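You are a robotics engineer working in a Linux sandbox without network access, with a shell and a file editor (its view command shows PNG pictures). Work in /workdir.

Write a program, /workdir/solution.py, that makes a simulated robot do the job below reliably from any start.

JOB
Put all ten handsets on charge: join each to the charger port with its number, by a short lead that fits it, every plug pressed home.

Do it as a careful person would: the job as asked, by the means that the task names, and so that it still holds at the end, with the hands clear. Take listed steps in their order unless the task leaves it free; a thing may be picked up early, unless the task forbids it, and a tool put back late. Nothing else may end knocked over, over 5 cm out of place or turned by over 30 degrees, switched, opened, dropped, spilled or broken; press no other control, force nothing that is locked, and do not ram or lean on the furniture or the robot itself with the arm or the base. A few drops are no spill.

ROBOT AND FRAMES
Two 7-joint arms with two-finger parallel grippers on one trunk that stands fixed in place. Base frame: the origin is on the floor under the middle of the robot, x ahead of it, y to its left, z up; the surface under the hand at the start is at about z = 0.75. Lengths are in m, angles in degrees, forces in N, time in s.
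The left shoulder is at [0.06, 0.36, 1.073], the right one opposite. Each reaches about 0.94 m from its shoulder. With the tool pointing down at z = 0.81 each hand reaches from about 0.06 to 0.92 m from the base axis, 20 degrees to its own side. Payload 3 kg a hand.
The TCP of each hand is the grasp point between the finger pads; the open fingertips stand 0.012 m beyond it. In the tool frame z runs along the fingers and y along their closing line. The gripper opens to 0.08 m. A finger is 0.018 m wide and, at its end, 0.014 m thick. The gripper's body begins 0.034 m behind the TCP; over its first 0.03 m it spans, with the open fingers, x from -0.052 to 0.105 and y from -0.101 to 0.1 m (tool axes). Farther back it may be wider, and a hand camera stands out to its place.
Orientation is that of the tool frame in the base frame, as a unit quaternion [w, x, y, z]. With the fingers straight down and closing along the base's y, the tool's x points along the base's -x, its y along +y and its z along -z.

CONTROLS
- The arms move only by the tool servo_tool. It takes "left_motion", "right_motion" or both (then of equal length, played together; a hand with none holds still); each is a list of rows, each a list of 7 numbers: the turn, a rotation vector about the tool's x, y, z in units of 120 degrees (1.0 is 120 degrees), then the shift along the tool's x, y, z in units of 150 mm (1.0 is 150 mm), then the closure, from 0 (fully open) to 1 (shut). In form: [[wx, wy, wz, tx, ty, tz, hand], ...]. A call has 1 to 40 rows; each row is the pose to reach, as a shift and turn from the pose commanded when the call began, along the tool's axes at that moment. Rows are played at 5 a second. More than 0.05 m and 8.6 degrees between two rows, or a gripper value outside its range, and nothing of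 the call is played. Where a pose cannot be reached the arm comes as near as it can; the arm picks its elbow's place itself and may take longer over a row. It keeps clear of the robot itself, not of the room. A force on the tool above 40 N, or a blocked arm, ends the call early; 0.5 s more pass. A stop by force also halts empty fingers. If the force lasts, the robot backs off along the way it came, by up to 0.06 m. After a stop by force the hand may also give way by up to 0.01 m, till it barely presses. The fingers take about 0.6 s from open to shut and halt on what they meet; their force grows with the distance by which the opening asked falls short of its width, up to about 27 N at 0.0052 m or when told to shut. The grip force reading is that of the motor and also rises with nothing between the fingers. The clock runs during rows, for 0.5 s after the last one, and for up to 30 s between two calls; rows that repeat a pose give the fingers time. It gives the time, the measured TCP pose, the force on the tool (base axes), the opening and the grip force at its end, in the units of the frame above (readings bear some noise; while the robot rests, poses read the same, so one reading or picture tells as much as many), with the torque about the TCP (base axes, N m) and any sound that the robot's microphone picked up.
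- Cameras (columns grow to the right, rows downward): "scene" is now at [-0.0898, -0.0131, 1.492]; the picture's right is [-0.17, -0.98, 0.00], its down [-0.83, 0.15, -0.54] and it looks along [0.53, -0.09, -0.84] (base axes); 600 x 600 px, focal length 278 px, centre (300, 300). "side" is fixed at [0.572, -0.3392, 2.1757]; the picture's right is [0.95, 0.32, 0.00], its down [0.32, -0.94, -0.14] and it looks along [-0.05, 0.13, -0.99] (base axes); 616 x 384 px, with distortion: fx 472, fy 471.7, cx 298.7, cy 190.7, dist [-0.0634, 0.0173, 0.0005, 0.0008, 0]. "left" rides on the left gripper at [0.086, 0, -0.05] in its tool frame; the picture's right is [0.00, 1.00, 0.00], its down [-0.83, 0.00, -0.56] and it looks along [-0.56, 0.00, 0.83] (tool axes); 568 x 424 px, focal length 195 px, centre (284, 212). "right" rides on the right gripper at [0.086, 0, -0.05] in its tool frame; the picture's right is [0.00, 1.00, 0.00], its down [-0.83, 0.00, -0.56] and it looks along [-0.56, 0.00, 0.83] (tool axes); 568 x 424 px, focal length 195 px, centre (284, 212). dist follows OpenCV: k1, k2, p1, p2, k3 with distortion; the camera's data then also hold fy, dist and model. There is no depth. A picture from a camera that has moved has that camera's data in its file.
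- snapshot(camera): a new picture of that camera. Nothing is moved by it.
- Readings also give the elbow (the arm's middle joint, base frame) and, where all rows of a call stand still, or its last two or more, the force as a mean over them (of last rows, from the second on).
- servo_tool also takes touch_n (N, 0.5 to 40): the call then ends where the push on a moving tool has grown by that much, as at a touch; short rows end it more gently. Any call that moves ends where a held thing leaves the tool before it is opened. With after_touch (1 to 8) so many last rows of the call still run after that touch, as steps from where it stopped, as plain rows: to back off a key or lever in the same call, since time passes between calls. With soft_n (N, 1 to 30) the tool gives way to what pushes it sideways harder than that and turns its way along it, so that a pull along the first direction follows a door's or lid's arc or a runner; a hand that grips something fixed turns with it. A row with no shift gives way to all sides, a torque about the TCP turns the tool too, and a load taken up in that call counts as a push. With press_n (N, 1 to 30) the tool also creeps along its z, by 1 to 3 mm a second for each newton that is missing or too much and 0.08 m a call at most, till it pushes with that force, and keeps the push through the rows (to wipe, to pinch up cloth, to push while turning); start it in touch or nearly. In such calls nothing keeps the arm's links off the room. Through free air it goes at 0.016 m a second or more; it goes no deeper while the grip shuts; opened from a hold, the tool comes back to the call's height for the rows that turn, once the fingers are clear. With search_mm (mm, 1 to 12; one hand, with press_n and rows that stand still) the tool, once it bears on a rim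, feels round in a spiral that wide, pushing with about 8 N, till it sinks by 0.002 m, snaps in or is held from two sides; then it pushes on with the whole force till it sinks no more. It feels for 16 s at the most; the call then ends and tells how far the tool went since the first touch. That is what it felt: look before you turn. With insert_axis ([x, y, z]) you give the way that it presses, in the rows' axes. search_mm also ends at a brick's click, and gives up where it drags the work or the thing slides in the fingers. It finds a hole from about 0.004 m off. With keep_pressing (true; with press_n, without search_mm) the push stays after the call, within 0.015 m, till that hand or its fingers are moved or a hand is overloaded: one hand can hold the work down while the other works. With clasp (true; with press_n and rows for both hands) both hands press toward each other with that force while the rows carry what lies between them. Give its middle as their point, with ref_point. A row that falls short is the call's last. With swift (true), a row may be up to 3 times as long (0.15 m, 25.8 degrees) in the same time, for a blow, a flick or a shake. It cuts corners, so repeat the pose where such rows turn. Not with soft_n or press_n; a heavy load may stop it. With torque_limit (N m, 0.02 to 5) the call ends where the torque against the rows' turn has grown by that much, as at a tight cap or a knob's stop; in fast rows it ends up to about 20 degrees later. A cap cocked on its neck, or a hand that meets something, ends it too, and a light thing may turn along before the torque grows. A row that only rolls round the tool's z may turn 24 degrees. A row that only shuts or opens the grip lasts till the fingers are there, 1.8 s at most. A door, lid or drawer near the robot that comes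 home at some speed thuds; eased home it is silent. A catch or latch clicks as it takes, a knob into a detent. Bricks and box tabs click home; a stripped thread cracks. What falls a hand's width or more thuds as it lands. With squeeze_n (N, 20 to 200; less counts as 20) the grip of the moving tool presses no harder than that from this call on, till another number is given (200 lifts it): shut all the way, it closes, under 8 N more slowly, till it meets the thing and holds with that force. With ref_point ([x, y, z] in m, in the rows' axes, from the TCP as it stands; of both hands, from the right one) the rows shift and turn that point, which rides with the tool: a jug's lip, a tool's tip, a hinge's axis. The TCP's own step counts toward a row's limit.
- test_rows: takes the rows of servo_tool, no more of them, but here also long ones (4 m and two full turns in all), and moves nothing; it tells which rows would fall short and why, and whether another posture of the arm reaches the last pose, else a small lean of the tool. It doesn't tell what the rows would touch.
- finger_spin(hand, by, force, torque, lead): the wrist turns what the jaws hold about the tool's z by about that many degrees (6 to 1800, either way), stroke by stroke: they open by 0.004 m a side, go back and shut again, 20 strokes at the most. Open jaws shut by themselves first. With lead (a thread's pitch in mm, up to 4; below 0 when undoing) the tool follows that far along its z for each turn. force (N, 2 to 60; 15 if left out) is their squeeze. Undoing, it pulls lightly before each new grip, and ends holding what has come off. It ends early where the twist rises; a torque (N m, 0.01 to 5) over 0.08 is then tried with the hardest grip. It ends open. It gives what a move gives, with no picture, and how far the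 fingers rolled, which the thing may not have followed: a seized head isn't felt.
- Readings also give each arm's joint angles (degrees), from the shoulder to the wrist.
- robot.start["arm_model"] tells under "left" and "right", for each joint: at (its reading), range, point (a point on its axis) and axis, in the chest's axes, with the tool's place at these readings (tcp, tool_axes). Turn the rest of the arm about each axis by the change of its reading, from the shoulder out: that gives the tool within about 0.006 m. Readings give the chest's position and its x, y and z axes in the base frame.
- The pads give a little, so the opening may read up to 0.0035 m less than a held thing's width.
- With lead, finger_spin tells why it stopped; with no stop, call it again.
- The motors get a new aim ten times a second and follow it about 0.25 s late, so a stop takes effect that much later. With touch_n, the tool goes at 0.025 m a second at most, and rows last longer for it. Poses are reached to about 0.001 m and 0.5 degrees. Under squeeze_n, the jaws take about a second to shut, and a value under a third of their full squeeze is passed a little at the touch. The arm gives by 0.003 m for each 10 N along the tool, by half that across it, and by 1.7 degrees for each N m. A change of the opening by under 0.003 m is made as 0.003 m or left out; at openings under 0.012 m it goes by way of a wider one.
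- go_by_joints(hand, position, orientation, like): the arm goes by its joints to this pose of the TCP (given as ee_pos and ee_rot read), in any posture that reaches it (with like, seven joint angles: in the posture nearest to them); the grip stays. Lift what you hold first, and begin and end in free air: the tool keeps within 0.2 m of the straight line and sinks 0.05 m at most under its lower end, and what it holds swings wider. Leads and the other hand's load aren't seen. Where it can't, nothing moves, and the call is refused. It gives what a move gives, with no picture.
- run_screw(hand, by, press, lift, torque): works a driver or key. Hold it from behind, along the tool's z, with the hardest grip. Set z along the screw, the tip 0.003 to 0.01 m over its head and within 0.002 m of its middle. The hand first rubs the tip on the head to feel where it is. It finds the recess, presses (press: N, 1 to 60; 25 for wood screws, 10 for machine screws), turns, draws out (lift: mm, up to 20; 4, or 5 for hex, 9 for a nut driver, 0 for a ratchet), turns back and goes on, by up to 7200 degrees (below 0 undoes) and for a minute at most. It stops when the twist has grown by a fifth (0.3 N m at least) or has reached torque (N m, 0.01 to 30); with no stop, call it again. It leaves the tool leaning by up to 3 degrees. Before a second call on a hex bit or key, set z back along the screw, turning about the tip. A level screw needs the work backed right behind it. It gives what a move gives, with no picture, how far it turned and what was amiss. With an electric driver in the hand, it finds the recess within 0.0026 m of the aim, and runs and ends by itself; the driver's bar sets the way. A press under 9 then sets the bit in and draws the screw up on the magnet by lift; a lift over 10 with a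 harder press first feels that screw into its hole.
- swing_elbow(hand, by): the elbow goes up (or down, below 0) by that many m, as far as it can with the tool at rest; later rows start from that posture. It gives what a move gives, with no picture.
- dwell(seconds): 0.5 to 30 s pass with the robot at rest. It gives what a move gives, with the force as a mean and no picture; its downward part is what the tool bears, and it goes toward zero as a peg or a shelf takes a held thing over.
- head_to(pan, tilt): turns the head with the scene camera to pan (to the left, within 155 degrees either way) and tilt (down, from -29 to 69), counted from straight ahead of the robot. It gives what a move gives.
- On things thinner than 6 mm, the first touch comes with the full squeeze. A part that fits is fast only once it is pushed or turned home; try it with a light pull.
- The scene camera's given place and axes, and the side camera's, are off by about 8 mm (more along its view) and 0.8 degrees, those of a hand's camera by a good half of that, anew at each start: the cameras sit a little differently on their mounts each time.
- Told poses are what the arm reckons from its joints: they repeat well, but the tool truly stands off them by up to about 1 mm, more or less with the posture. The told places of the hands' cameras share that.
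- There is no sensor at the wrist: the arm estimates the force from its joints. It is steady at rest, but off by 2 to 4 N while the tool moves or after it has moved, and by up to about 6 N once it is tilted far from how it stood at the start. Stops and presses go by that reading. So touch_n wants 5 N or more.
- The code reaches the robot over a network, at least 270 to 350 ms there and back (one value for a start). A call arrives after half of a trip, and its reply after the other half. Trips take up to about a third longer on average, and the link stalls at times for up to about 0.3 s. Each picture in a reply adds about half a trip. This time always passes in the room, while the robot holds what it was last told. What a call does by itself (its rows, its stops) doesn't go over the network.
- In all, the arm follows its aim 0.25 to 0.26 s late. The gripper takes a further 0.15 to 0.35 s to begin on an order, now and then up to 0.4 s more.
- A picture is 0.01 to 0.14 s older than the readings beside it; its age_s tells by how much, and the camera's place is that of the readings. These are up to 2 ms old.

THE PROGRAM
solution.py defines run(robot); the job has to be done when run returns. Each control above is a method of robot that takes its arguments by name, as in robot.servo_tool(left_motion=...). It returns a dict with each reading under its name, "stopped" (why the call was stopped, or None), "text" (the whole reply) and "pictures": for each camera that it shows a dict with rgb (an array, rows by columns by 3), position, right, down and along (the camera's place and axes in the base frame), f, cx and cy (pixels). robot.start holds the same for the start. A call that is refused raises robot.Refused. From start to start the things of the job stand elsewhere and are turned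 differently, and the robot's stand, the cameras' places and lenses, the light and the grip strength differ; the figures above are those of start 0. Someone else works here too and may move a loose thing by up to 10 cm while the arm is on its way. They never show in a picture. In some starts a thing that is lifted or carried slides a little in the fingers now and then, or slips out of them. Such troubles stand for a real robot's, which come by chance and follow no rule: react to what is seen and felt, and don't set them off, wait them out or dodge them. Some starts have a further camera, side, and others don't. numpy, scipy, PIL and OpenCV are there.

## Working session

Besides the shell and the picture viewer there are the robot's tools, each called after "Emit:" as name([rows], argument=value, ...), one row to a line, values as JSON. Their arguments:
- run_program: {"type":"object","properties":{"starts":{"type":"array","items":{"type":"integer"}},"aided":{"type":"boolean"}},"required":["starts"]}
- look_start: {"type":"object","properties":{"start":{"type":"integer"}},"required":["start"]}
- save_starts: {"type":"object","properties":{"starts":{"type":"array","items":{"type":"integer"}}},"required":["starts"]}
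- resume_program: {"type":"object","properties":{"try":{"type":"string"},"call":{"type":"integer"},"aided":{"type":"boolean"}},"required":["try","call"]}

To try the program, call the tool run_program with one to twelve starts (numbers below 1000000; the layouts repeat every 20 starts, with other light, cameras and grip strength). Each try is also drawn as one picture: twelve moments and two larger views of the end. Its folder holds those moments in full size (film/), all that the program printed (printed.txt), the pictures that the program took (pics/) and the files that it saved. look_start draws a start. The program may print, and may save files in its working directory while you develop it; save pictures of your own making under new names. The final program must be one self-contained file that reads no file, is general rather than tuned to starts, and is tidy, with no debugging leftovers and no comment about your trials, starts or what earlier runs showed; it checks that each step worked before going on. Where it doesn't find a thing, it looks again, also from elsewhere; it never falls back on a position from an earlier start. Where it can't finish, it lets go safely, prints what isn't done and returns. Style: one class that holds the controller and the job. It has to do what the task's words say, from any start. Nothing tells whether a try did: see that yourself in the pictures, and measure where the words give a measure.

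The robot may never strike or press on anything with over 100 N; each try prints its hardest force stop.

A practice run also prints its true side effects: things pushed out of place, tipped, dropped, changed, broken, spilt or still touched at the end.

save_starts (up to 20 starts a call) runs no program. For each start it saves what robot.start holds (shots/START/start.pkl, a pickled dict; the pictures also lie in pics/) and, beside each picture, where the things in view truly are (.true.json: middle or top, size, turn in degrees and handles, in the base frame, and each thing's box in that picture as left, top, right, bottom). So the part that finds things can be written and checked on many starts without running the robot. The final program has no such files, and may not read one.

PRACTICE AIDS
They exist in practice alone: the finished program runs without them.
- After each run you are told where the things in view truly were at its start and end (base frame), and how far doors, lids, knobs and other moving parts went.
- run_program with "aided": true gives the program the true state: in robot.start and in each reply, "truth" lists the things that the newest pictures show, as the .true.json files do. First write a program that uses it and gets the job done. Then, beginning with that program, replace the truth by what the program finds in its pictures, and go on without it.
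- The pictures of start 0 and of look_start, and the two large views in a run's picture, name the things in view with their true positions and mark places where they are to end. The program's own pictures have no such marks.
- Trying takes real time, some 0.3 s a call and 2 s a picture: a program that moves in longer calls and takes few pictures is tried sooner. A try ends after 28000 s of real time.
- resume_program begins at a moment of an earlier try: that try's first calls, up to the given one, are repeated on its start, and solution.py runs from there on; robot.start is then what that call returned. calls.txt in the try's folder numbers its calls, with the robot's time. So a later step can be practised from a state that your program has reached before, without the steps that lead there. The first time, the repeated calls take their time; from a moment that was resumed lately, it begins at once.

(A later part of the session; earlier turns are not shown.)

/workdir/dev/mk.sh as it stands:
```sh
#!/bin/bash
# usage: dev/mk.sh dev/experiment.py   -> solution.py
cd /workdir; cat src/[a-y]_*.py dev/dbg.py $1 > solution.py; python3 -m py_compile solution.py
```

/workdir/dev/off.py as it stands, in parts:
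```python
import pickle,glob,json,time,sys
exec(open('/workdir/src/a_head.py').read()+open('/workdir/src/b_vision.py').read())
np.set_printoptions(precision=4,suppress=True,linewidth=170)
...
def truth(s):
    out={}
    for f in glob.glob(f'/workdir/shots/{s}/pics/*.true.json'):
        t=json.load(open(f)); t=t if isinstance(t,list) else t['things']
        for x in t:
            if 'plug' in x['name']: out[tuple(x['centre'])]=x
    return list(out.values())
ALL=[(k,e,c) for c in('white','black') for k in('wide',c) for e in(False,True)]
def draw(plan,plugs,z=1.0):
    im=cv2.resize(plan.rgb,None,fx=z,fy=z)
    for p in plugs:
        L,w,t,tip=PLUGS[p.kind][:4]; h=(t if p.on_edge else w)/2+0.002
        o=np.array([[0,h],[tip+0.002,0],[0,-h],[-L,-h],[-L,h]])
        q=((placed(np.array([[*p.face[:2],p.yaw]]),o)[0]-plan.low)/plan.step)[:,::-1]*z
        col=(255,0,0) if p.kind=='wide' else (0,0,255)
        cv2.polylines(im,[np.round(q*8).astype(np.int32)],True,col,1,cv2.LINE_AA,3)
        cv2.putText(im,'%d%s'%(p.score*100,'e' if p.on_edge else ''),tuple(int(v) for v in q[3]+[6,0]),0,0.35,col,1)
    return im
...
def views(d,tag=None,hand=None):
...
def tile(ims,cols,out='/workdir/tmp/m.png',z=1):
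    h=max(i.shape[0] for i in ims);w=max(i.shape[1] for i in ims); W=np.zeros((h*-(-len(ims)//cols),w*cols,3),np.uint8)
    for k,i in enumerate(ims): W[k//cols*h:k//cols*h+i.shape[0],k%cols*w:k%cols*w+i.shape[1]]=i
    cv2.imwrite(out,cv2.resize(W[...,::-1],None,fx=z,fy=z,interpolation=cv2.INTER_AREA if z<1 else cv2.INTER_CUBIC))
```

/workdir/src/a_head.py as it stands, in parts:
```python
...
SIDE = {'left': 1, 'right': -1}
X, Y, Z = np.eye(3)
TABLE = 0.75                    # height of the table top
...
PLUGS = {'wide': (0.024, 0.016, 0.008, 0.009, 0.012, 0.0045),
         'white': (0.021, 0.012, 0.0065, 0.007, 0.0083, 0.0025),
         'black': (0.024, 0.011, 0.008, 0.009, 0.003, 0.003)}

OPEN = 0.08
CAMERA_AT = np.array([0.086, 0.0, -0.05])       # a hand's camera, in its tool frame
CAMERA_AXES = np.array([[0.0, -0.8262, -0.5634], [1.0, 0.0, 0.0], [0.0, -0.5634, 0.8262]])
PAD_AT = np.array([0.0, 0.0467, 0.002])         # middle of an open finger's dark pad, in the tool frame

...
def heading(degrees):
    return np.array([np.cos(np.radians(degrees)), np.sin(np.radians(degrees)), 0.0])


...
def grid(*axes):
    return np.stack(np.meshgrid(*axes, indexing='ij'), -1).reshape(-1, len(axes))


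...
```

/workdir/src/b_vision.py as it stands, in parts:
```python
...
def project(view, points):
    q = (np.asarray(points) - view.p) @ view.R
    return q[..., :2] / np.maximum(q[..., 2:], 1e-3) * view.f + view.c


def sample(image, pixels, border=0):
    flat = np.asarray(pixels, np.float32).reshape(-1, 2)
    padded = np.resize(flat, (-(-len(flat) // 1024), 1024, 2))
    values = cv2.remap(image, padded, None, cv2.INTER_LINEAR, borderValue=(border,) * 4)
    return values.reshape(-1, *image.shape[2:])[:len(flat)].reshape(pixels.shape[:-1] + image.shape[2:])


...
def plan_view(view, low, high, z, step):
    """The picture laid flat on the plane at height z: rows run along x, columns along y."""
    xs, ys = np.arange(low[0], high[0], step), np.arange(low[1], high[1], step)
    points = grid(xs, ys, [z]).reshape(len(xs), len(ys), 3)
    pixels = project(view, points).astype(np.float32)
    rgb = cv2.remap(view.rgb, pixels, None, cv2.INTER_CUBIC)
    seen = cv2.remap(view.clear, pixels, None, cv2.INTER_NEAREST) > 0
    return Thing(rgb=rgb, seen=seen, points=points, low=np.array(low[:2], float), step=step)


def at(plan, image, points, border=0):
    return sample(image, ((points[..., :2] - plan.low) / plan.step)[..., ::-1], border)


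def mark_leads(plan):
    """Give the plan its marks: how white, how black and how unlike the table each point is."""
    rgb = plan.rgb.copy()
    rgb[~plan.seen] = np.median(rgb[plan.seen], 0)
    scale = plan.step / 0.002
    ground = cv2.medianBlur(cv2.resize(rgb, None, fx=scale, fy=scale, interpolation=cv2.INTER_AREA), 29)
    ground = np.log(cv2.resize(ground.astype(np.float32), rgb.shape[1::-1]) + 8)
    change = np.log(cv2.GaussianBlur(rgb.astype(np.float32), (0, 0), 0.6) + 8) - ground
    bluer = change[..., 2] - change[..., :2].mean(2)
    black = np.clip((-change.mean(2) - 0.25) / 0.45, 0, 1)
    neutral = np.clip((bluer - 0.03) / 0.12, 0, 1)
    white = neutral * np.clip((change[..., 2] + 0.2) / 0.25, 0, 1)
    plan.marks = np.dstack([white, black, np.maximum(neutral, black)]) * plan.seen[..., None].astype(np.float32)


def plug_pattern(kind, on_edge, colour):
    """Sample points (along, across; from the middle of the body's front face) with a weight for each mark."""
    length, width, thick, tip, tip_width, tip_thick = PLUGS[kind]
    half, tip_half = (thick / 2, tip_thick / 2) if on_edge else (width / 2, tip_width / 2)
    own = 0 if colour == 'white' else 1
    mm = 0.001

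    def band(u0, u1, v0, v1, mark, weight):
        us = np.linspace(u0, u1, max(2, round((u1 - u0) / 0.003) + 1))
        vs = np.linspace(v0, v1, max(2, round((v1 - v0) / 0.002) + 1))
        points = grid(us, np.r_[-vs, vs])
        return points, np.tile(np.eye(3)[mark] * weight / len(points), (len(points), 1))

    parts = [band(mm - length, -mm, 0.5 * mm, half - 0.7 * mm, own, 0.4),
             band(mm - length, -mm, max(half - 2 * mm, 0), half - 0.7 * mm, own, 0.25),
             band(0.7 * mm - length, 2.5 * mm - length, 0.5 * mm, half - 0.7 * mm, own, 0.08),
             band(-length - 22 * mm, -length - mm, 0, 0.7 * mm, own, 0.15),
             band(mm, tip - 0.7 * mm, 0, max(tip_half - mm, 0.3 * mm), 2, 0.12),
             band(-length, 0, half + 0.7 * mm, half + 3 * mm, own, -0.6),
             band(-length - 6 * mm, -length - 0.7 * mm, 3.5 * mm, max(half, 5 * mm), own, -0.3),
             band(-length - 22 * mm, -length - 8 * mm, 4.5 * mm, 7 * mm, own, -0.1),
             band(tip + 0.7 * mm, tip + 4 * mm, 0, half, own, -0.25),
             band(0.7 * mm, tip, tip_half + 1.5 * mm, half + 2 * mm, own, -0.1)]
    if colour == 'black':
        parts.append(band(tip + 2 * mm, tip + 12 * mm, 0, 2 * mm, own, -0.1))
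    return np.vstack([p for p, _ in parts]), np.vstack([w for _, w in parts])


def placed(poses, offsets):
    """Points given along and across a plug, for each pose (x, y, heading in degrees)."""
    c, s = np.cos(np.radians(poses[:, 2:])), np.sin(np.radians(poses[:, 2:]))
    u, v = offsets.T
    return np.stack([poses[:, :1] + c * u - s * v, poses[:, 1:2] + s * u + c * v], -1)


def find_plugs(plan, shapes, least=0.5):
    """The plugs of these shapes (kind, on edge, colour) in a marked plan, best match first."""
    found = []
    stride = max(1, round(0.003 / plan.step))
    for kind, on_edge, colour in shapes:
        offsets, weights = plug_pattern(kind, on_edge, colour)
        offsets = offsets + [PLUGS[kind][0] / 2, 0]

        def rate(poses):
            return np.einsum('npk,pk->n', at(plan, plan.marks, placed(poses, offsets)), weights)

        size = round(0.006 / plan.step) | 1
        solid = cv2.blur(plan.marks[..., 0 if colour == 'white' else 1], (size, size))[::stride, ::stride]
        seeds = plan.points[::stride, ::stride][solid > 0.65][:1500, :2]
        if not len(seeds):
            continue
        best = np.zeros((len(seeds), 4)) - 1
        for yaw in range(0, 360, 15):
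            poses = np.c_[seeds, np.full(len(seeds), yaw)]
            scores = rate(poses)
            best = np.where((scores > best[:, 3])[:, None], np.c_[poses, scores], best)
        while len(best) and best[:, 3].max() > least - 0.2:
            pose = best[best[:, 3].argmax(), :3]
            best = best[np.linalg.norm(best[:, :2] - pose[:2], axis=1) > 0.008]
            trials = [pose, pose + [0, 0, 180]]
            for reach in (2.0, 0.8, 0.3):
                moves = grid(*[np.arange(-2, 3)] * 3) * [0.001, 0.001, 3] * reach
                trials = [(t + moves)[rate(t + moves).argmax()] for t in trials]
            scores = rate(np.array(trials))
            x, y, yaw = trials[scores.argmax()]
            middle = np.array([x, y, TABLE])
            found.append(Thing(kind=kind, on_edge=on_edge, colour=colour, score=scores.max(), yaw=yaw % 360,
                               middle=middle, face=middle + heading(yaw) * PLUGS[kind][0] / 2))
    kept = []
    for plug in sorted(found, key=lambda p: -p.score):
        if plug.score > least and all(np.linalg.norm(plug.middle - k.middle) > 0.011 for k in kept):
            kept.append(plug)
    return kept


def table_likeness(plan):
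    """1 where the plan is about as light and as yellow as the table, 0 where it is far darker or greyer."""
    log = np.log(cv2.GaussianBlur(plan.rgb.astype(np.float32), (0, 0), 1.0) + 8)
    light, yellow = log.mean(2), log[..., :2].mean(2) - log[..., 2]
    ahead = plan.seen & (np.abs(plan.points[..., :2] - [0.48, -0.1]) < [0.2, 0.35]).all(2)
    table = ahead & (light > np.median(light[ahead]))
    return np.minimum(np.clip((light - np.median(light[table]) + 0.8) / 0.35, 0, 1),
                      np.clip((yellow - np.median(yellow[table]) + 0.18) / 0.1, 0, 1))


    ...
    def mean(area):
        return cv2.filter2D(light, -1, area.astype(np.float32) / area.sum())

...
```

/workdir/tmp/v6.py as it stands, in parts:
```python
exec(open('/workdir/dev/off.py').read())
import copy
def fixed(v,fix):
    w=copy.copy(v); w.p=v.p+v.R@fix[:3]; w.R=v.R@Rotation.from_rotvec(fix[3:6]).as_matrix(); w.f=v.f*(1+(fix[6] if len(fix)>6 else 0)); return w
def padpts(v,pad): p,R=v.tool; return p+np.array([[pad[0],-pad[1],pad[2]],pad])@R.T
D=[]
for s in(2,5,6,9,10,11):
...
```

```bash
cd /workdir
python3 - <<'E'
s=open('src/a_head.py').read()
s=s.replace("PAD_AT = np.array([0.0, 0.0467, 0.002])         # middle of an open finger's dark pad, in the tool frame",
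"PADS_AT = np.array([[-0.0046, -0.0476, 0.0048], [-0.0046, 0.0476, 0.0048]])     # the open fingers' dark pads")
open('src/a_head.py','w').write(s)
s=open('src/b_vision.py').read()
i=s.index("def plug_pattern"); j=s.index("def placed")
s=s[:i]+'''def plug_pattern(kind, on_edge, colour):
    """Sample points (along, across; from the middle of the body), their weight for each mark, and how far
    each moves outward when the plug is seen aslant and shows its sides."""
    length, width, thick, tip, tip_width, tip_thick = np.array(PLUGS[kind]) * 1000
    if on_edge:
        width, thick, tip_width, tip_thick = thick, width, tip_thick, tip_width
    end, half, tip_half, own = length / 2, width / 2, tip_width / 2, COLOURS.index(colour)

    def band(u0, u1, v0, v1, mark, weight, spread):
        us = np.linspace(u0, u1, max(2, round((u1 - u0) / 3.5) + 1))
        vs = np.linspace(v0, v1, max(2, round((v1 - v0) / 2.5) + 1))
        points = grid(us, np.r_[-vs, vs])
        weights = np.tile(np.eye(3)[mark] * weight / len(points), (len(points), 1))
        return points / 1000, weights, np.sign(points) * spread / 2000

    parts = [band(1 - end, end - 1, 0.5, half - 0.7, own, 0.35, (0, 0)),
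             band(1 - end, end - 1, half - 2, half - 0.7, own, 0.3, (0, thick)),
             band(0.7 - end, 2.5 - end, 0.5, half - 0.7, own, 0.08, (thick, 0)),
             band(-end - 22, -end - 1, 0.1, 0.7, own, 0.15, (0, 0)),
             band(end + 1, end + tip - 0.7, 0.1, max(tip_half - 1, 0.3), 2, 0.12, (tip_thick, 0)),
             band(-end, end, half + 0.7, half + 3, own, -0.6, (0, thick)),
             band(-end - 6, -end - 0.7, 3.5, max(half, 5), own, -0.3, (thick, 0)),
             band(-end - 22, -end - 8, 4.5, 7, own, -0.1, (0, 0)),
             band(end + tip + 0.7, end + tip + 4, 0.1, half, own, -0.25, (tip_thick, 0)),
             band(end + 0.7, end + tip, tip_half + 1.5, half + 2, own, -0.1, (thick, tip_thick))]
    return [np.vstack(column) for column in zip(*parts)]


'''+s[j:]
s=s.replace("""    u, v = offsets.T
""","""    u, v = offsets[..., 0], offsets[..., 1]
""").replace('"""Points given along and across a plug, for each pose (x, y, heading in degrees)."""','"""Where points given along and across a thing lie, for each of its poses (x, y, heading in degrees)."""')
i=s.index("def find_plugs"); j=s.index("def table_likeness")
s=s[:i]+'''def find_plugs(plan, shapes, least=0.5):
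    """The plugs of these shapes (kind, on edge, colour) in a marked plan, best match first."""
    found = []
    stride, size = round(0.003 / plan.step), round(0.005 / plan.step) | 1
    for kind, on_edge, colour in shapes:
        offsets, weights, spread = plug_pattern(kind, on_edge, colour)
        height = PLUGS[kind][1 if on_edge else 2] / 2

        def rate(poses):
            slant = (poses[:, :2] - plan.eye[:2]) / (plan.eye[2] - TABLE)
            own_slant = placed(np.c_[0 * slant, -poses[:, 2]], slant[:, None])
            points = placed(poses, offsets + spread * np.abs(own_slant))
            points = points + slant[:, None] * (height + TABLE - plan.points[0, 0, 2])
            return at(plan, plan.marks, points).reshape(len(poses), -1) @ weights.ravel()

        solid = cv2.blur(plan.marks[..., COLOURS.index(colour)], (size, size))[::stride, ::stride]
        seeds = plan.points[::stride, ::stride][solid > (0.7 if on_edge else 0.8)][:1500, :2]
        if not len(seeds):
            continue
        poses = [np.c_[seeds, np.full(len(seeds), yaw)] for yaw in range(0, 360, 15)]
        poses, scores = np.vstack(poses), np.concatenate([rate(p) for p in poses])
        for _ in range(16):
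            if not len(poses) or scores.max() < least - 0.15:
                break
            pose = poses[scores.argmax()]
            far = np.linalg.norm(poses[:, :2] - pose[:2], axis=1) > 0.008
            poses, scores = poses[far], scores[far]
            trials = [pose, pose + [0, 0, 180]]
            for reach in (1.5, 0.7, 0.3):
                moves = grid(*[np.arange(-2, 3)] * 3) * [0.001, 0.001, 3] * reach
                trials = [(t + moves)[rate(t + moves).argmax()] for t in trials]
            results = rate(np.array(trials))
            x, y, yaw = trials[results.argmax()]
            middle = np.array([x, y, TABLE + height])
            found.append(Thing(kind=kind, on_edge=on_edge, colour=colour, score=results.max(), yaw=yaw % 360,
                               middle=middle, face=middle + heading(yaw) * PLUGS[kind][0] / 2, plan=plan))
    kept = []
    for plug in sorted(found, key=lambda p: -p.score):
        if plug.score > least and all(np.linalg.norm(plug.middle - k.middle) > 0.011 for k in kept):
            plug.cable = follow_cable(plan, plug)
            kept.append(plug)
    return kept


def follow_cable(plan, plug):
    """Poses (x, y, heading) every CABLE_STEP along the cable from a plug's rear, as far as it can be followed."""
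    mark = np.ascontiguousarray(plan.marks[..., COLOURS.index(plug.colour)])
    ahead = np.arange(1, 7) * 0.002
    line, flanks = grid(ahead, [0]), grid(ahead, [-0.005, 0.005])
    rear = plug.middle - heading(plug.yaw) * (PLUGS[plug.kind][0] / 2 + 0.004)
    pose, path, misses = np.array([*rear[:2], plug.yaw + 180]), [], 0
    bends = np.arange(-30, 31, 5)
    while len(path) < 45 and misses < 3:
        poses = pose + np.outer(bends, [0, 0, 1])
        scores = at(plan, mark, placed(poses, line)).mean(1) - 0.5 * at(plan, mark, placed(poses, flanks)).mean(1)
        best = (scores - 0.004 * np.abs(bends)).argmax()
        pose = poses[best] + heading(poses[best, 2]) * CABLE_STEP
        misses = misses + 1 if scores[best] < 0.22 else 0
        path.append(pose)
    return np.reshape(path[:len(path) - misses], (-1, 3))


def find_edge(view, start, direction):
    """How far from start the table ends in this direction: where its yellow gives way to wall or floor."""
    steps = np.arange(0, 0.4, 0.002)
    points = start + grid(steps, np.linspace(-0.05, 0.05, 21)) @ [direction, np.cross(Z, direction)]
    log = np.log(sample(view.rgb, project(view, points)).astype(float) + 8).reshape(len(steps), -1, 3)
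    yellow = np.quantile(log[..., :2].mean(2) - log[..., 2], 0.3, axis=1)
    light = np.median(log.mean(2), axis=1)
    falls = [np.median(yellow[i - 8:i]) - np.median(yellow[i:i + 8]) + yellow[i - 2:i].mean() - yellow[i:i + 2].mean()
             + 0.1 * (light[i - 3:i].mean() - light[i:i + 3].mean()) for i in range(8, len(steps) - 8)]
    falls = np.array(falls)
    first = np.argmax(falls > 0.5 * falls.max())
    return steps[8 + first + falls[first:first + 10].argmax()] - 0.001


'''+s[j:]
s=s.replace("low=np.array(low[:2], float), step=step)","low=np.array(low[:2], float), step=step, eye=view.p)")
open('src/b_vision.py','w').write(s)
s=open('src/a_head.py').read()
s=s.replace("\nOPEN = 0.08","\nCOLOURS = ('white', 'black')\nCABLE_STEP = 0.005\n\nOPEN = 0.08",1)
open('src/a_head.py','w').write(s)
s=open('dev/off.py').read()
s=s.replace("        cv2.putText(im,'%d","        if len(p.cable): cv2.polylines(im,[np.round((p.cable[:,:2]-plan.low)[:,::-1]/plan.step*z*8).astype(np.int32)],False,(0,200,0),1,cv2.LINE_AA,3)\n        cv2.putText(im,'%d")
s+='''
import copy
def fixed(v,fix):
    w=copy.copy(v); w.p=v.p+v.R@fix[:3]; w.R=v.R@Rotation.from_rotvec(fix[3:6]).as_matrix(); return w
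'''
open('dev/off.py','w').write(s)
E
cat > tmp/v7.py <<'E'
exec(open('/workdir/dev/off.py').read())
BA={(2,'l'):[-4.1,-4.4,-4.9,-0.1,0.6,0.5],(2,'r'):[0.9,2.1,-1.8,0.3,-0.6,0.2],(5,'l'):[-1,-0.2,6.2,0.2,0.4,0],(5,'r'):[1.2,-0.3,-2.8,0,-0.4,-0.3],(6,'l'):[0.3,-3.2,12.4,0,0.1,-0.1],(6,'r'):[-1.3,-1.9,-0.6,-0.1,-0.2,0.1],(9,'l'):[-2.5,-1.8,-0.9,0.3,0.2,-0.1],(9,'r'):[7,0.1,-5.6,0.1,-0.3,-0.5],(10,'l'):[-3.6,-4.4,4.1,-0.4,-0.1,0],(10,'r'):[1.9,0.8,-2.3,-0.2,0.2,0.2],(11,'l'):[-2.8,-1.3,2.7,0.3,0.5,0],(11,'r'):[2.3,-0.5,-4.3,-0.2,-0.5,-0.1]}
ST={2:(0.481,-0.103),5:(0.4317,-0.153),6:(0.4317,-0.153),9:(0.4317,-0.153),10:(0.4317,-0.153),11:(0.4317,-0.203)}
def cal(s,tag,h=None): return [fixed(v,np.array(BA[s,v.hand[0]])/[1000,1000,1000,57.3,57.3,57.3]) for v in views(f'010_start{s}',tag,h)]
if __name__=='__main__':
  ims=[];E=[]
  for s,(x,y) in ST.items():
    v=cal(s,'coarse')[0]; T=truth(s)
    print(s,'front',[round(-0.05-find_edge(v,np.array([x-0.05,y+d,TABLE]),-X),3) for d in(-0.1,0.1)],'wall',[round(0.1+find_edge(v,np.array([x+0.1,y+d,TABLE]),X),3) for d in(-0.36,0.36)],'right',[round(-0.25-find_edge(v,np.array([x+d,y-0.25,TABLE]),-Y),3) for d in(-0.1,0.1)],end=' ')
    for v in cal(s,'front back'):
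        sg=SIDE[v.hand]; u0,u1=(-0.2,0.1) if v.tag=='front' else (0.05,0.265); v0,v1=sorted((sg*0.08,sg*0.47))
        t=time.time(); plan=plan_view(v,(x+u0,y+v0),(x+u1,y+v1),0.754,0.001)
        U=plan.points-[x,y,0]; plan.seen&=~((U[...,0]>-0.03)&(U[...,0]<0.125)&(np.abs(U[...,1])<0.215))
        mark_leads(plan); P=find_plugs(plan,[a for a in ALL if not a[1]]); print(round(time.time()-t,1),end=' ')
        ims.append(draw(plan,P))
        for p in P:
            for t in T:
                e=p.face-heading(p.yaw)*(0.0115 if p.kind!='white' else 0.011)-t['centre']
                if np.linalg.norm(e)<0.01: E.append([p.kind=='wide','wide' in t['name'],p.colour=='white',e@heading(p.yaw)*1000,e@heading(p.yaw+90)*1000,p.score])
    print()
  E=np.array(E); print('wrong kind',(E[:,0]!=E[:,1]).sum(),len(E))
  for k in(0,1):
    for c in(0,1): m=(E[:,1]==k)&(E[:,2]==c); print(k,c,m.sum(),E[m,3:].mean(0),E[m,3:].std(0))
  tile([np.vstack(ims[i:i+2]) for i in range(0,len(ims),2)],6,z=0.82)
E
python3 tmp/v7.py
```

```text
2 front [np.float64(-0.195), np.float64(-0.197)] wall [np.float64(0.259), np.float64(0.263)] right [np.float64(-0.507), np.float64(-0.271)] 0.9 0.7 0.5 0.4 
5 front [np.float64(-0.193), np.float64(-0.197)] wall [np.float64(0.269), np.float64(0.269)] right [np.float64(-0.509), np.float64(-0.289)] 0.7 0.8 0.7 0.4 
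6 front [np.float64(-0.195), np.float64(-0.197)] wall [np.float64(0.267), np.float64(0.239)] right [np.float64(-0.505), np.float64(-0.291)] 0.6 0.6 0.4 0.3 
9 front [np.float64(-0.193), np.float64(-0.197)] wall [np.float64(0.147), np.float64(0.267)] right [np.float64(-0.507), np.float64(-0.293)] 0.6 0.5 0.5 0.4 
10 front [np.float64(-0.193), np.float64(-0.195)] wall [np.float64(0.121), np.float64(0.219)] right [np.float64(-0.497), np.float64(-0.289)] 0.5 0.5 0.4 0.3 
11 front [np.float64(-0.193), np.float64(-0.195)] wall [np.float64(0.115), np.float64(0.255)] right [np.float64(-0.469), np.float64(-0.323)] 0.5 0.5 0.3 0.4 
wrong kind 3 61
0 0 12 [-1.4437 -0.2256  0.7819] [1.1159 0.7725 0.051 ]
0 1 19 [-0.0855 -0.3079  0.7262] [0.8554 0.9027 0.0705]
1 0 12 [-1.2517 -0.2005  0.8163] [1.6233 0.805  0.0403]
1 1 18 [-0.0184 -0.2217  0.7412] [0.9682 1.0141 0.0528]
```

View /workdir/tmp/m.png

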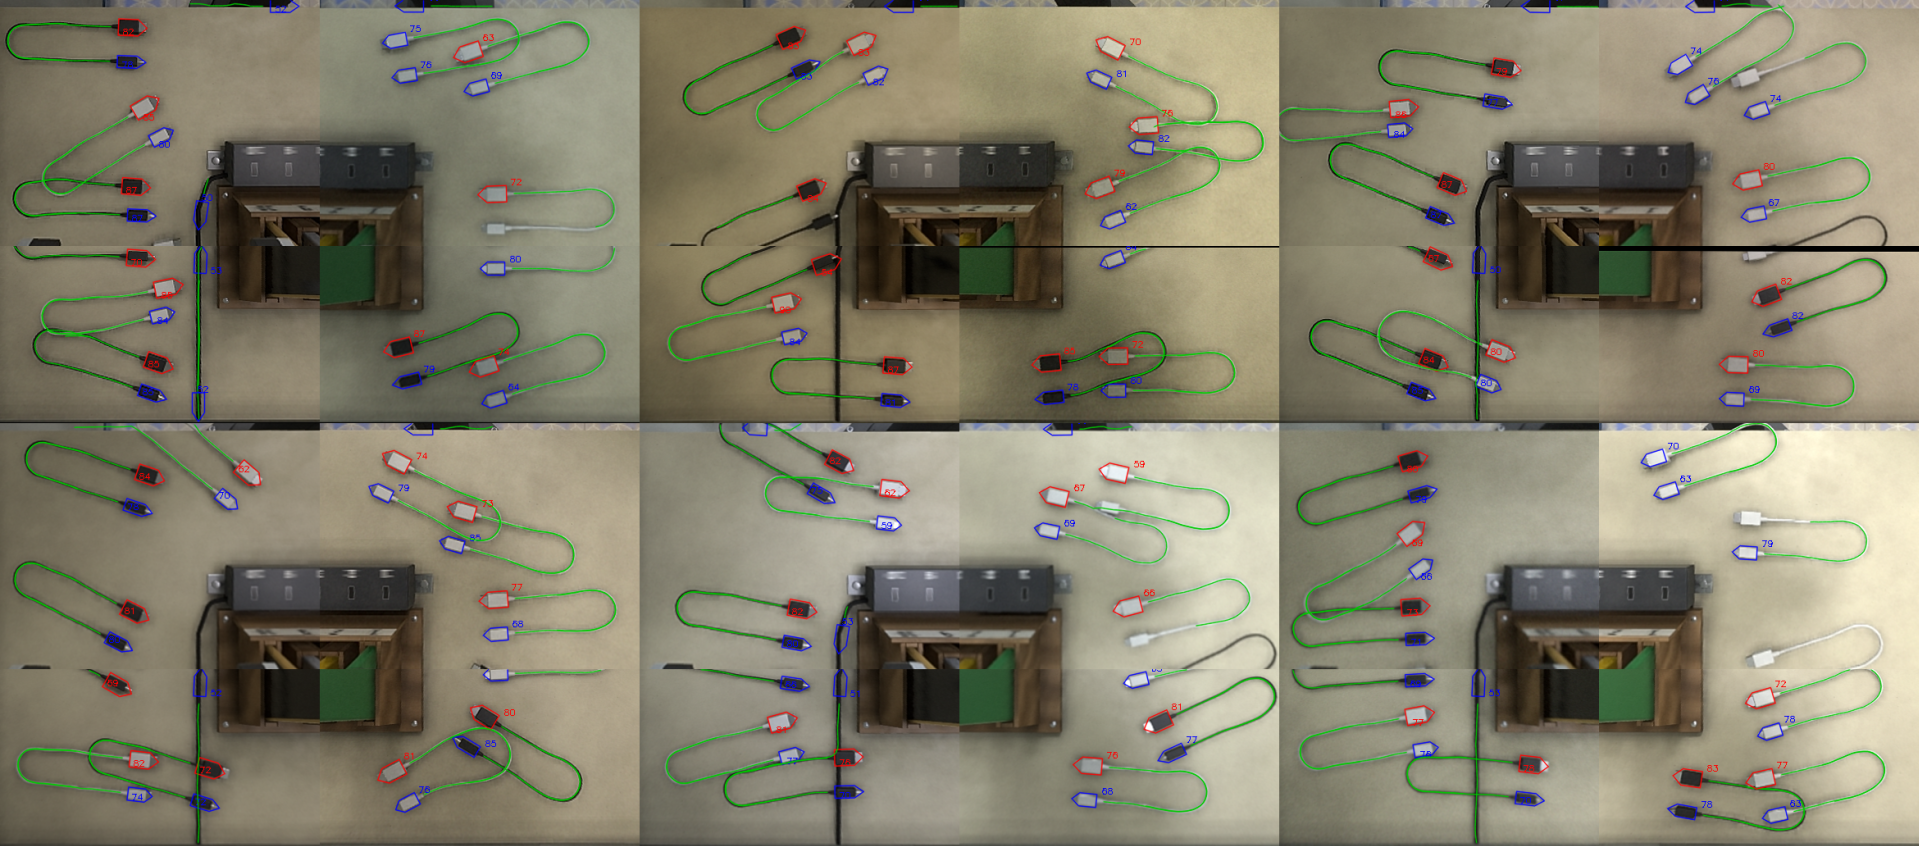

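```bash
cd /workdir; python3 - <<'E'
s=open('src/b_vision.py').read()
i=s.index("def find_edge"); j=s.index("def table_likeness")
s=s[:i]+'''def find_edge(view, starts, direction):
    """How far from a row of points the table ends in this direction: where its yellow gives way."""
    steps, span = np.arange(0, 0.32, 0.002), 14
    pixels = project(view, starts + steps[:, None, None] * direction)
    log = np.log(sample(view.rgb, pixels).astype(float) + 8)
    yellow = np.median(log[..., :2].mean(2) - log[..., 2] + 0.1 * log.mean(2), axis=1)
    weights = np.arange(1, span + 1) / span
    falls = np.correlate(yellow, np.r_[weights, -weights[::-1]] / weights.sum())
    first = np.argmax(falls > 0.6 * falls.max())
    return steps[span + first + falls[first:first + span].argmax()] - 0.001


'''+s[j:]
i=s.index("    black = np.clip((-change"); j=s.index("    plan.marks =")
s=s[:i]+'''    black = np.clip((-change.mean(2) - 0.3) / 0.45, 0, 1)
    light = np.clip((change[..., 2] + 0.2) / 0.2, 0, 1)
    reach = np.ones((round(0.025 / plan.step) | 1,) * 2)
    peak = cv2.dilate(cv2.GaussianBlur(bluer * light * plan.seen, (0, 0), 0.0012 / plan.step), reach)
    neutral = np.clip((bluer / np.clip(cv2.blur(peak, reach.shape), 0.09, 0.3) - 0.25) / 0.5, 0, 1)
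    white = neutral * light
'''+s[j:]
s=s.replace("solid > (0.7 if on_edge else 0.8)","solid > 0.72")
open('src/b_vision.py','w').write(s)
s=open('tmp/v7.py').read()
i=s.index("    print(s,'front'"); j=s.index("    for v in cal(s,'front back')")
s=s[:i]+"""    O=np.array([x,y,TABLE]); ends=np.r_[np.linspace(-0.45,-0.3,12),np.linspace(0.3,0.45,12)]
    print(s,'%.3f %.3f %.3f'%(-0.08-find_edge(v,O+grid([-0.08],np.linspace(-0.3,0.3,24),[0]),-X),0.13+find_edge(v,O+grid([0.13],ends,[0]),X),-0.35-find_edge(v,O+grid(np.linspace(-0.17,0.23,24),[-0.35],[0]),-Y)),end=' ')
"""+s[j:]
s=s.replace("(-0.2,0.1)","(-0.192,0.1)")
open('tmp/v7.py','w').write(s)
E
python3 tmp/v7.py
```

```text
2 -0.195 0.263 -0.633 0.9 0.8 0.8 0.7 
5 -0.279 0.263 -0.559 0.8 0.8 0.8 0.6 
6 -0.195 0.265 -0.557 1.0 0.8 1.1 0.6 
9 -0.195 0.265 -0.561 0.8 0.9 0.9 0.6 
10 -0.193 0.265 -0.543 0.9 0.8 1.1 0.6 
11 -0.193 0.265 -0.517 0.8 0.9 0.6 0.8 
wrong kind 1 63
0 0 12 [-0.9548 -0.2311  0.8167] [0.7694 0.7619 0.0548]
0 1 21 [-0.0752 -0.2517  0.8206] [0.8691 0.8521 0.0603]
1 0 12 [-1.3665 -0.1622  0.8247] [1.7903 0.8152 0.057 ]
1 1 18 [-0.0303 -0.2323  0.8378] [0.9189 0.9554 0.0408]
```

View /workdir/tmp/m.png

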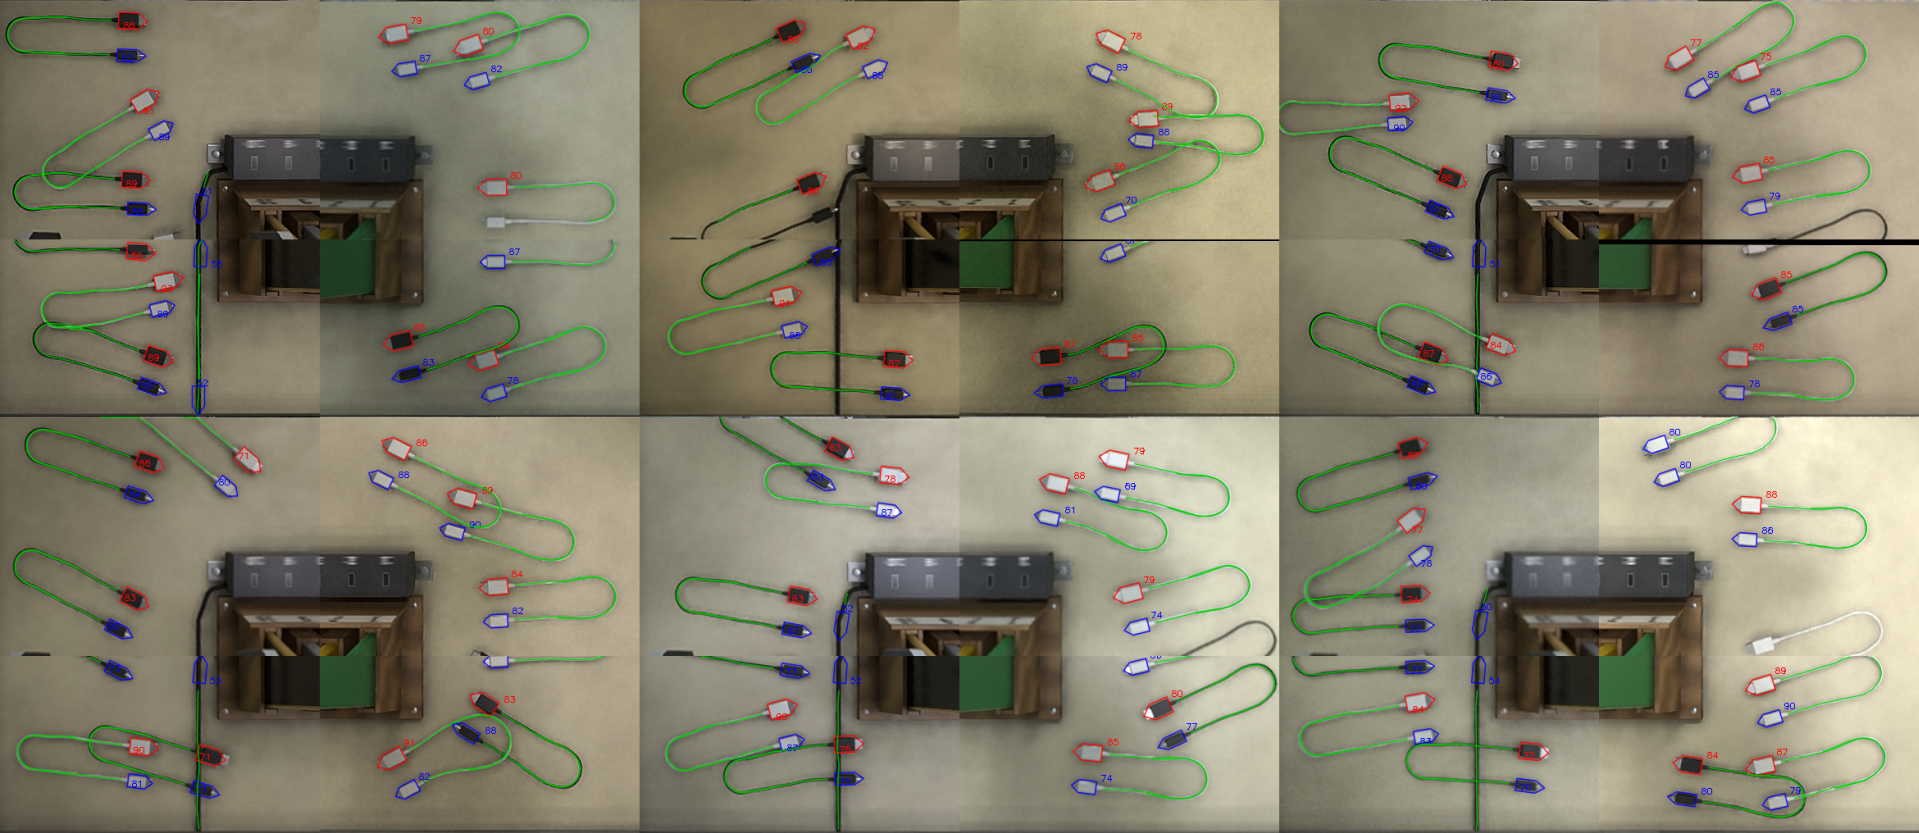

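```bash
cd /workdir && ls && wc -l src/* dev/* && cat dev/mk.sh
```

```text
__pycache__
dev
pics
runs
shots
solution.py
src
start0
tmp
   78 src/a_head.py
  245 src/b_vision.py
   43 src/c_kin.py
   81 src/d_ctl.py
   90 dev/base.py
   18 dev/cam.py
   23 dev/dbg.py
   24 dev/e1.py
   28 dev/e2.py
   15 dev/e3.py
   20 dev/e4.py
    7 dev/e5.py
   30 dev/e6.py
   13 dev/e7.py
   29 dev/kin.py
    3 dev/mk.sh
   19 dev/mont.py
   45 dev/off.py
   25 dev/s1.py
  836 total
#!/bin/bash
# usage: dev/mk.sh dev/experiment.py   -> solution.py
cd /workdir; cat src/[a-y]_*.py dev/dbg.py $1 > solution.py; python3 -m py_compile solution.py
```

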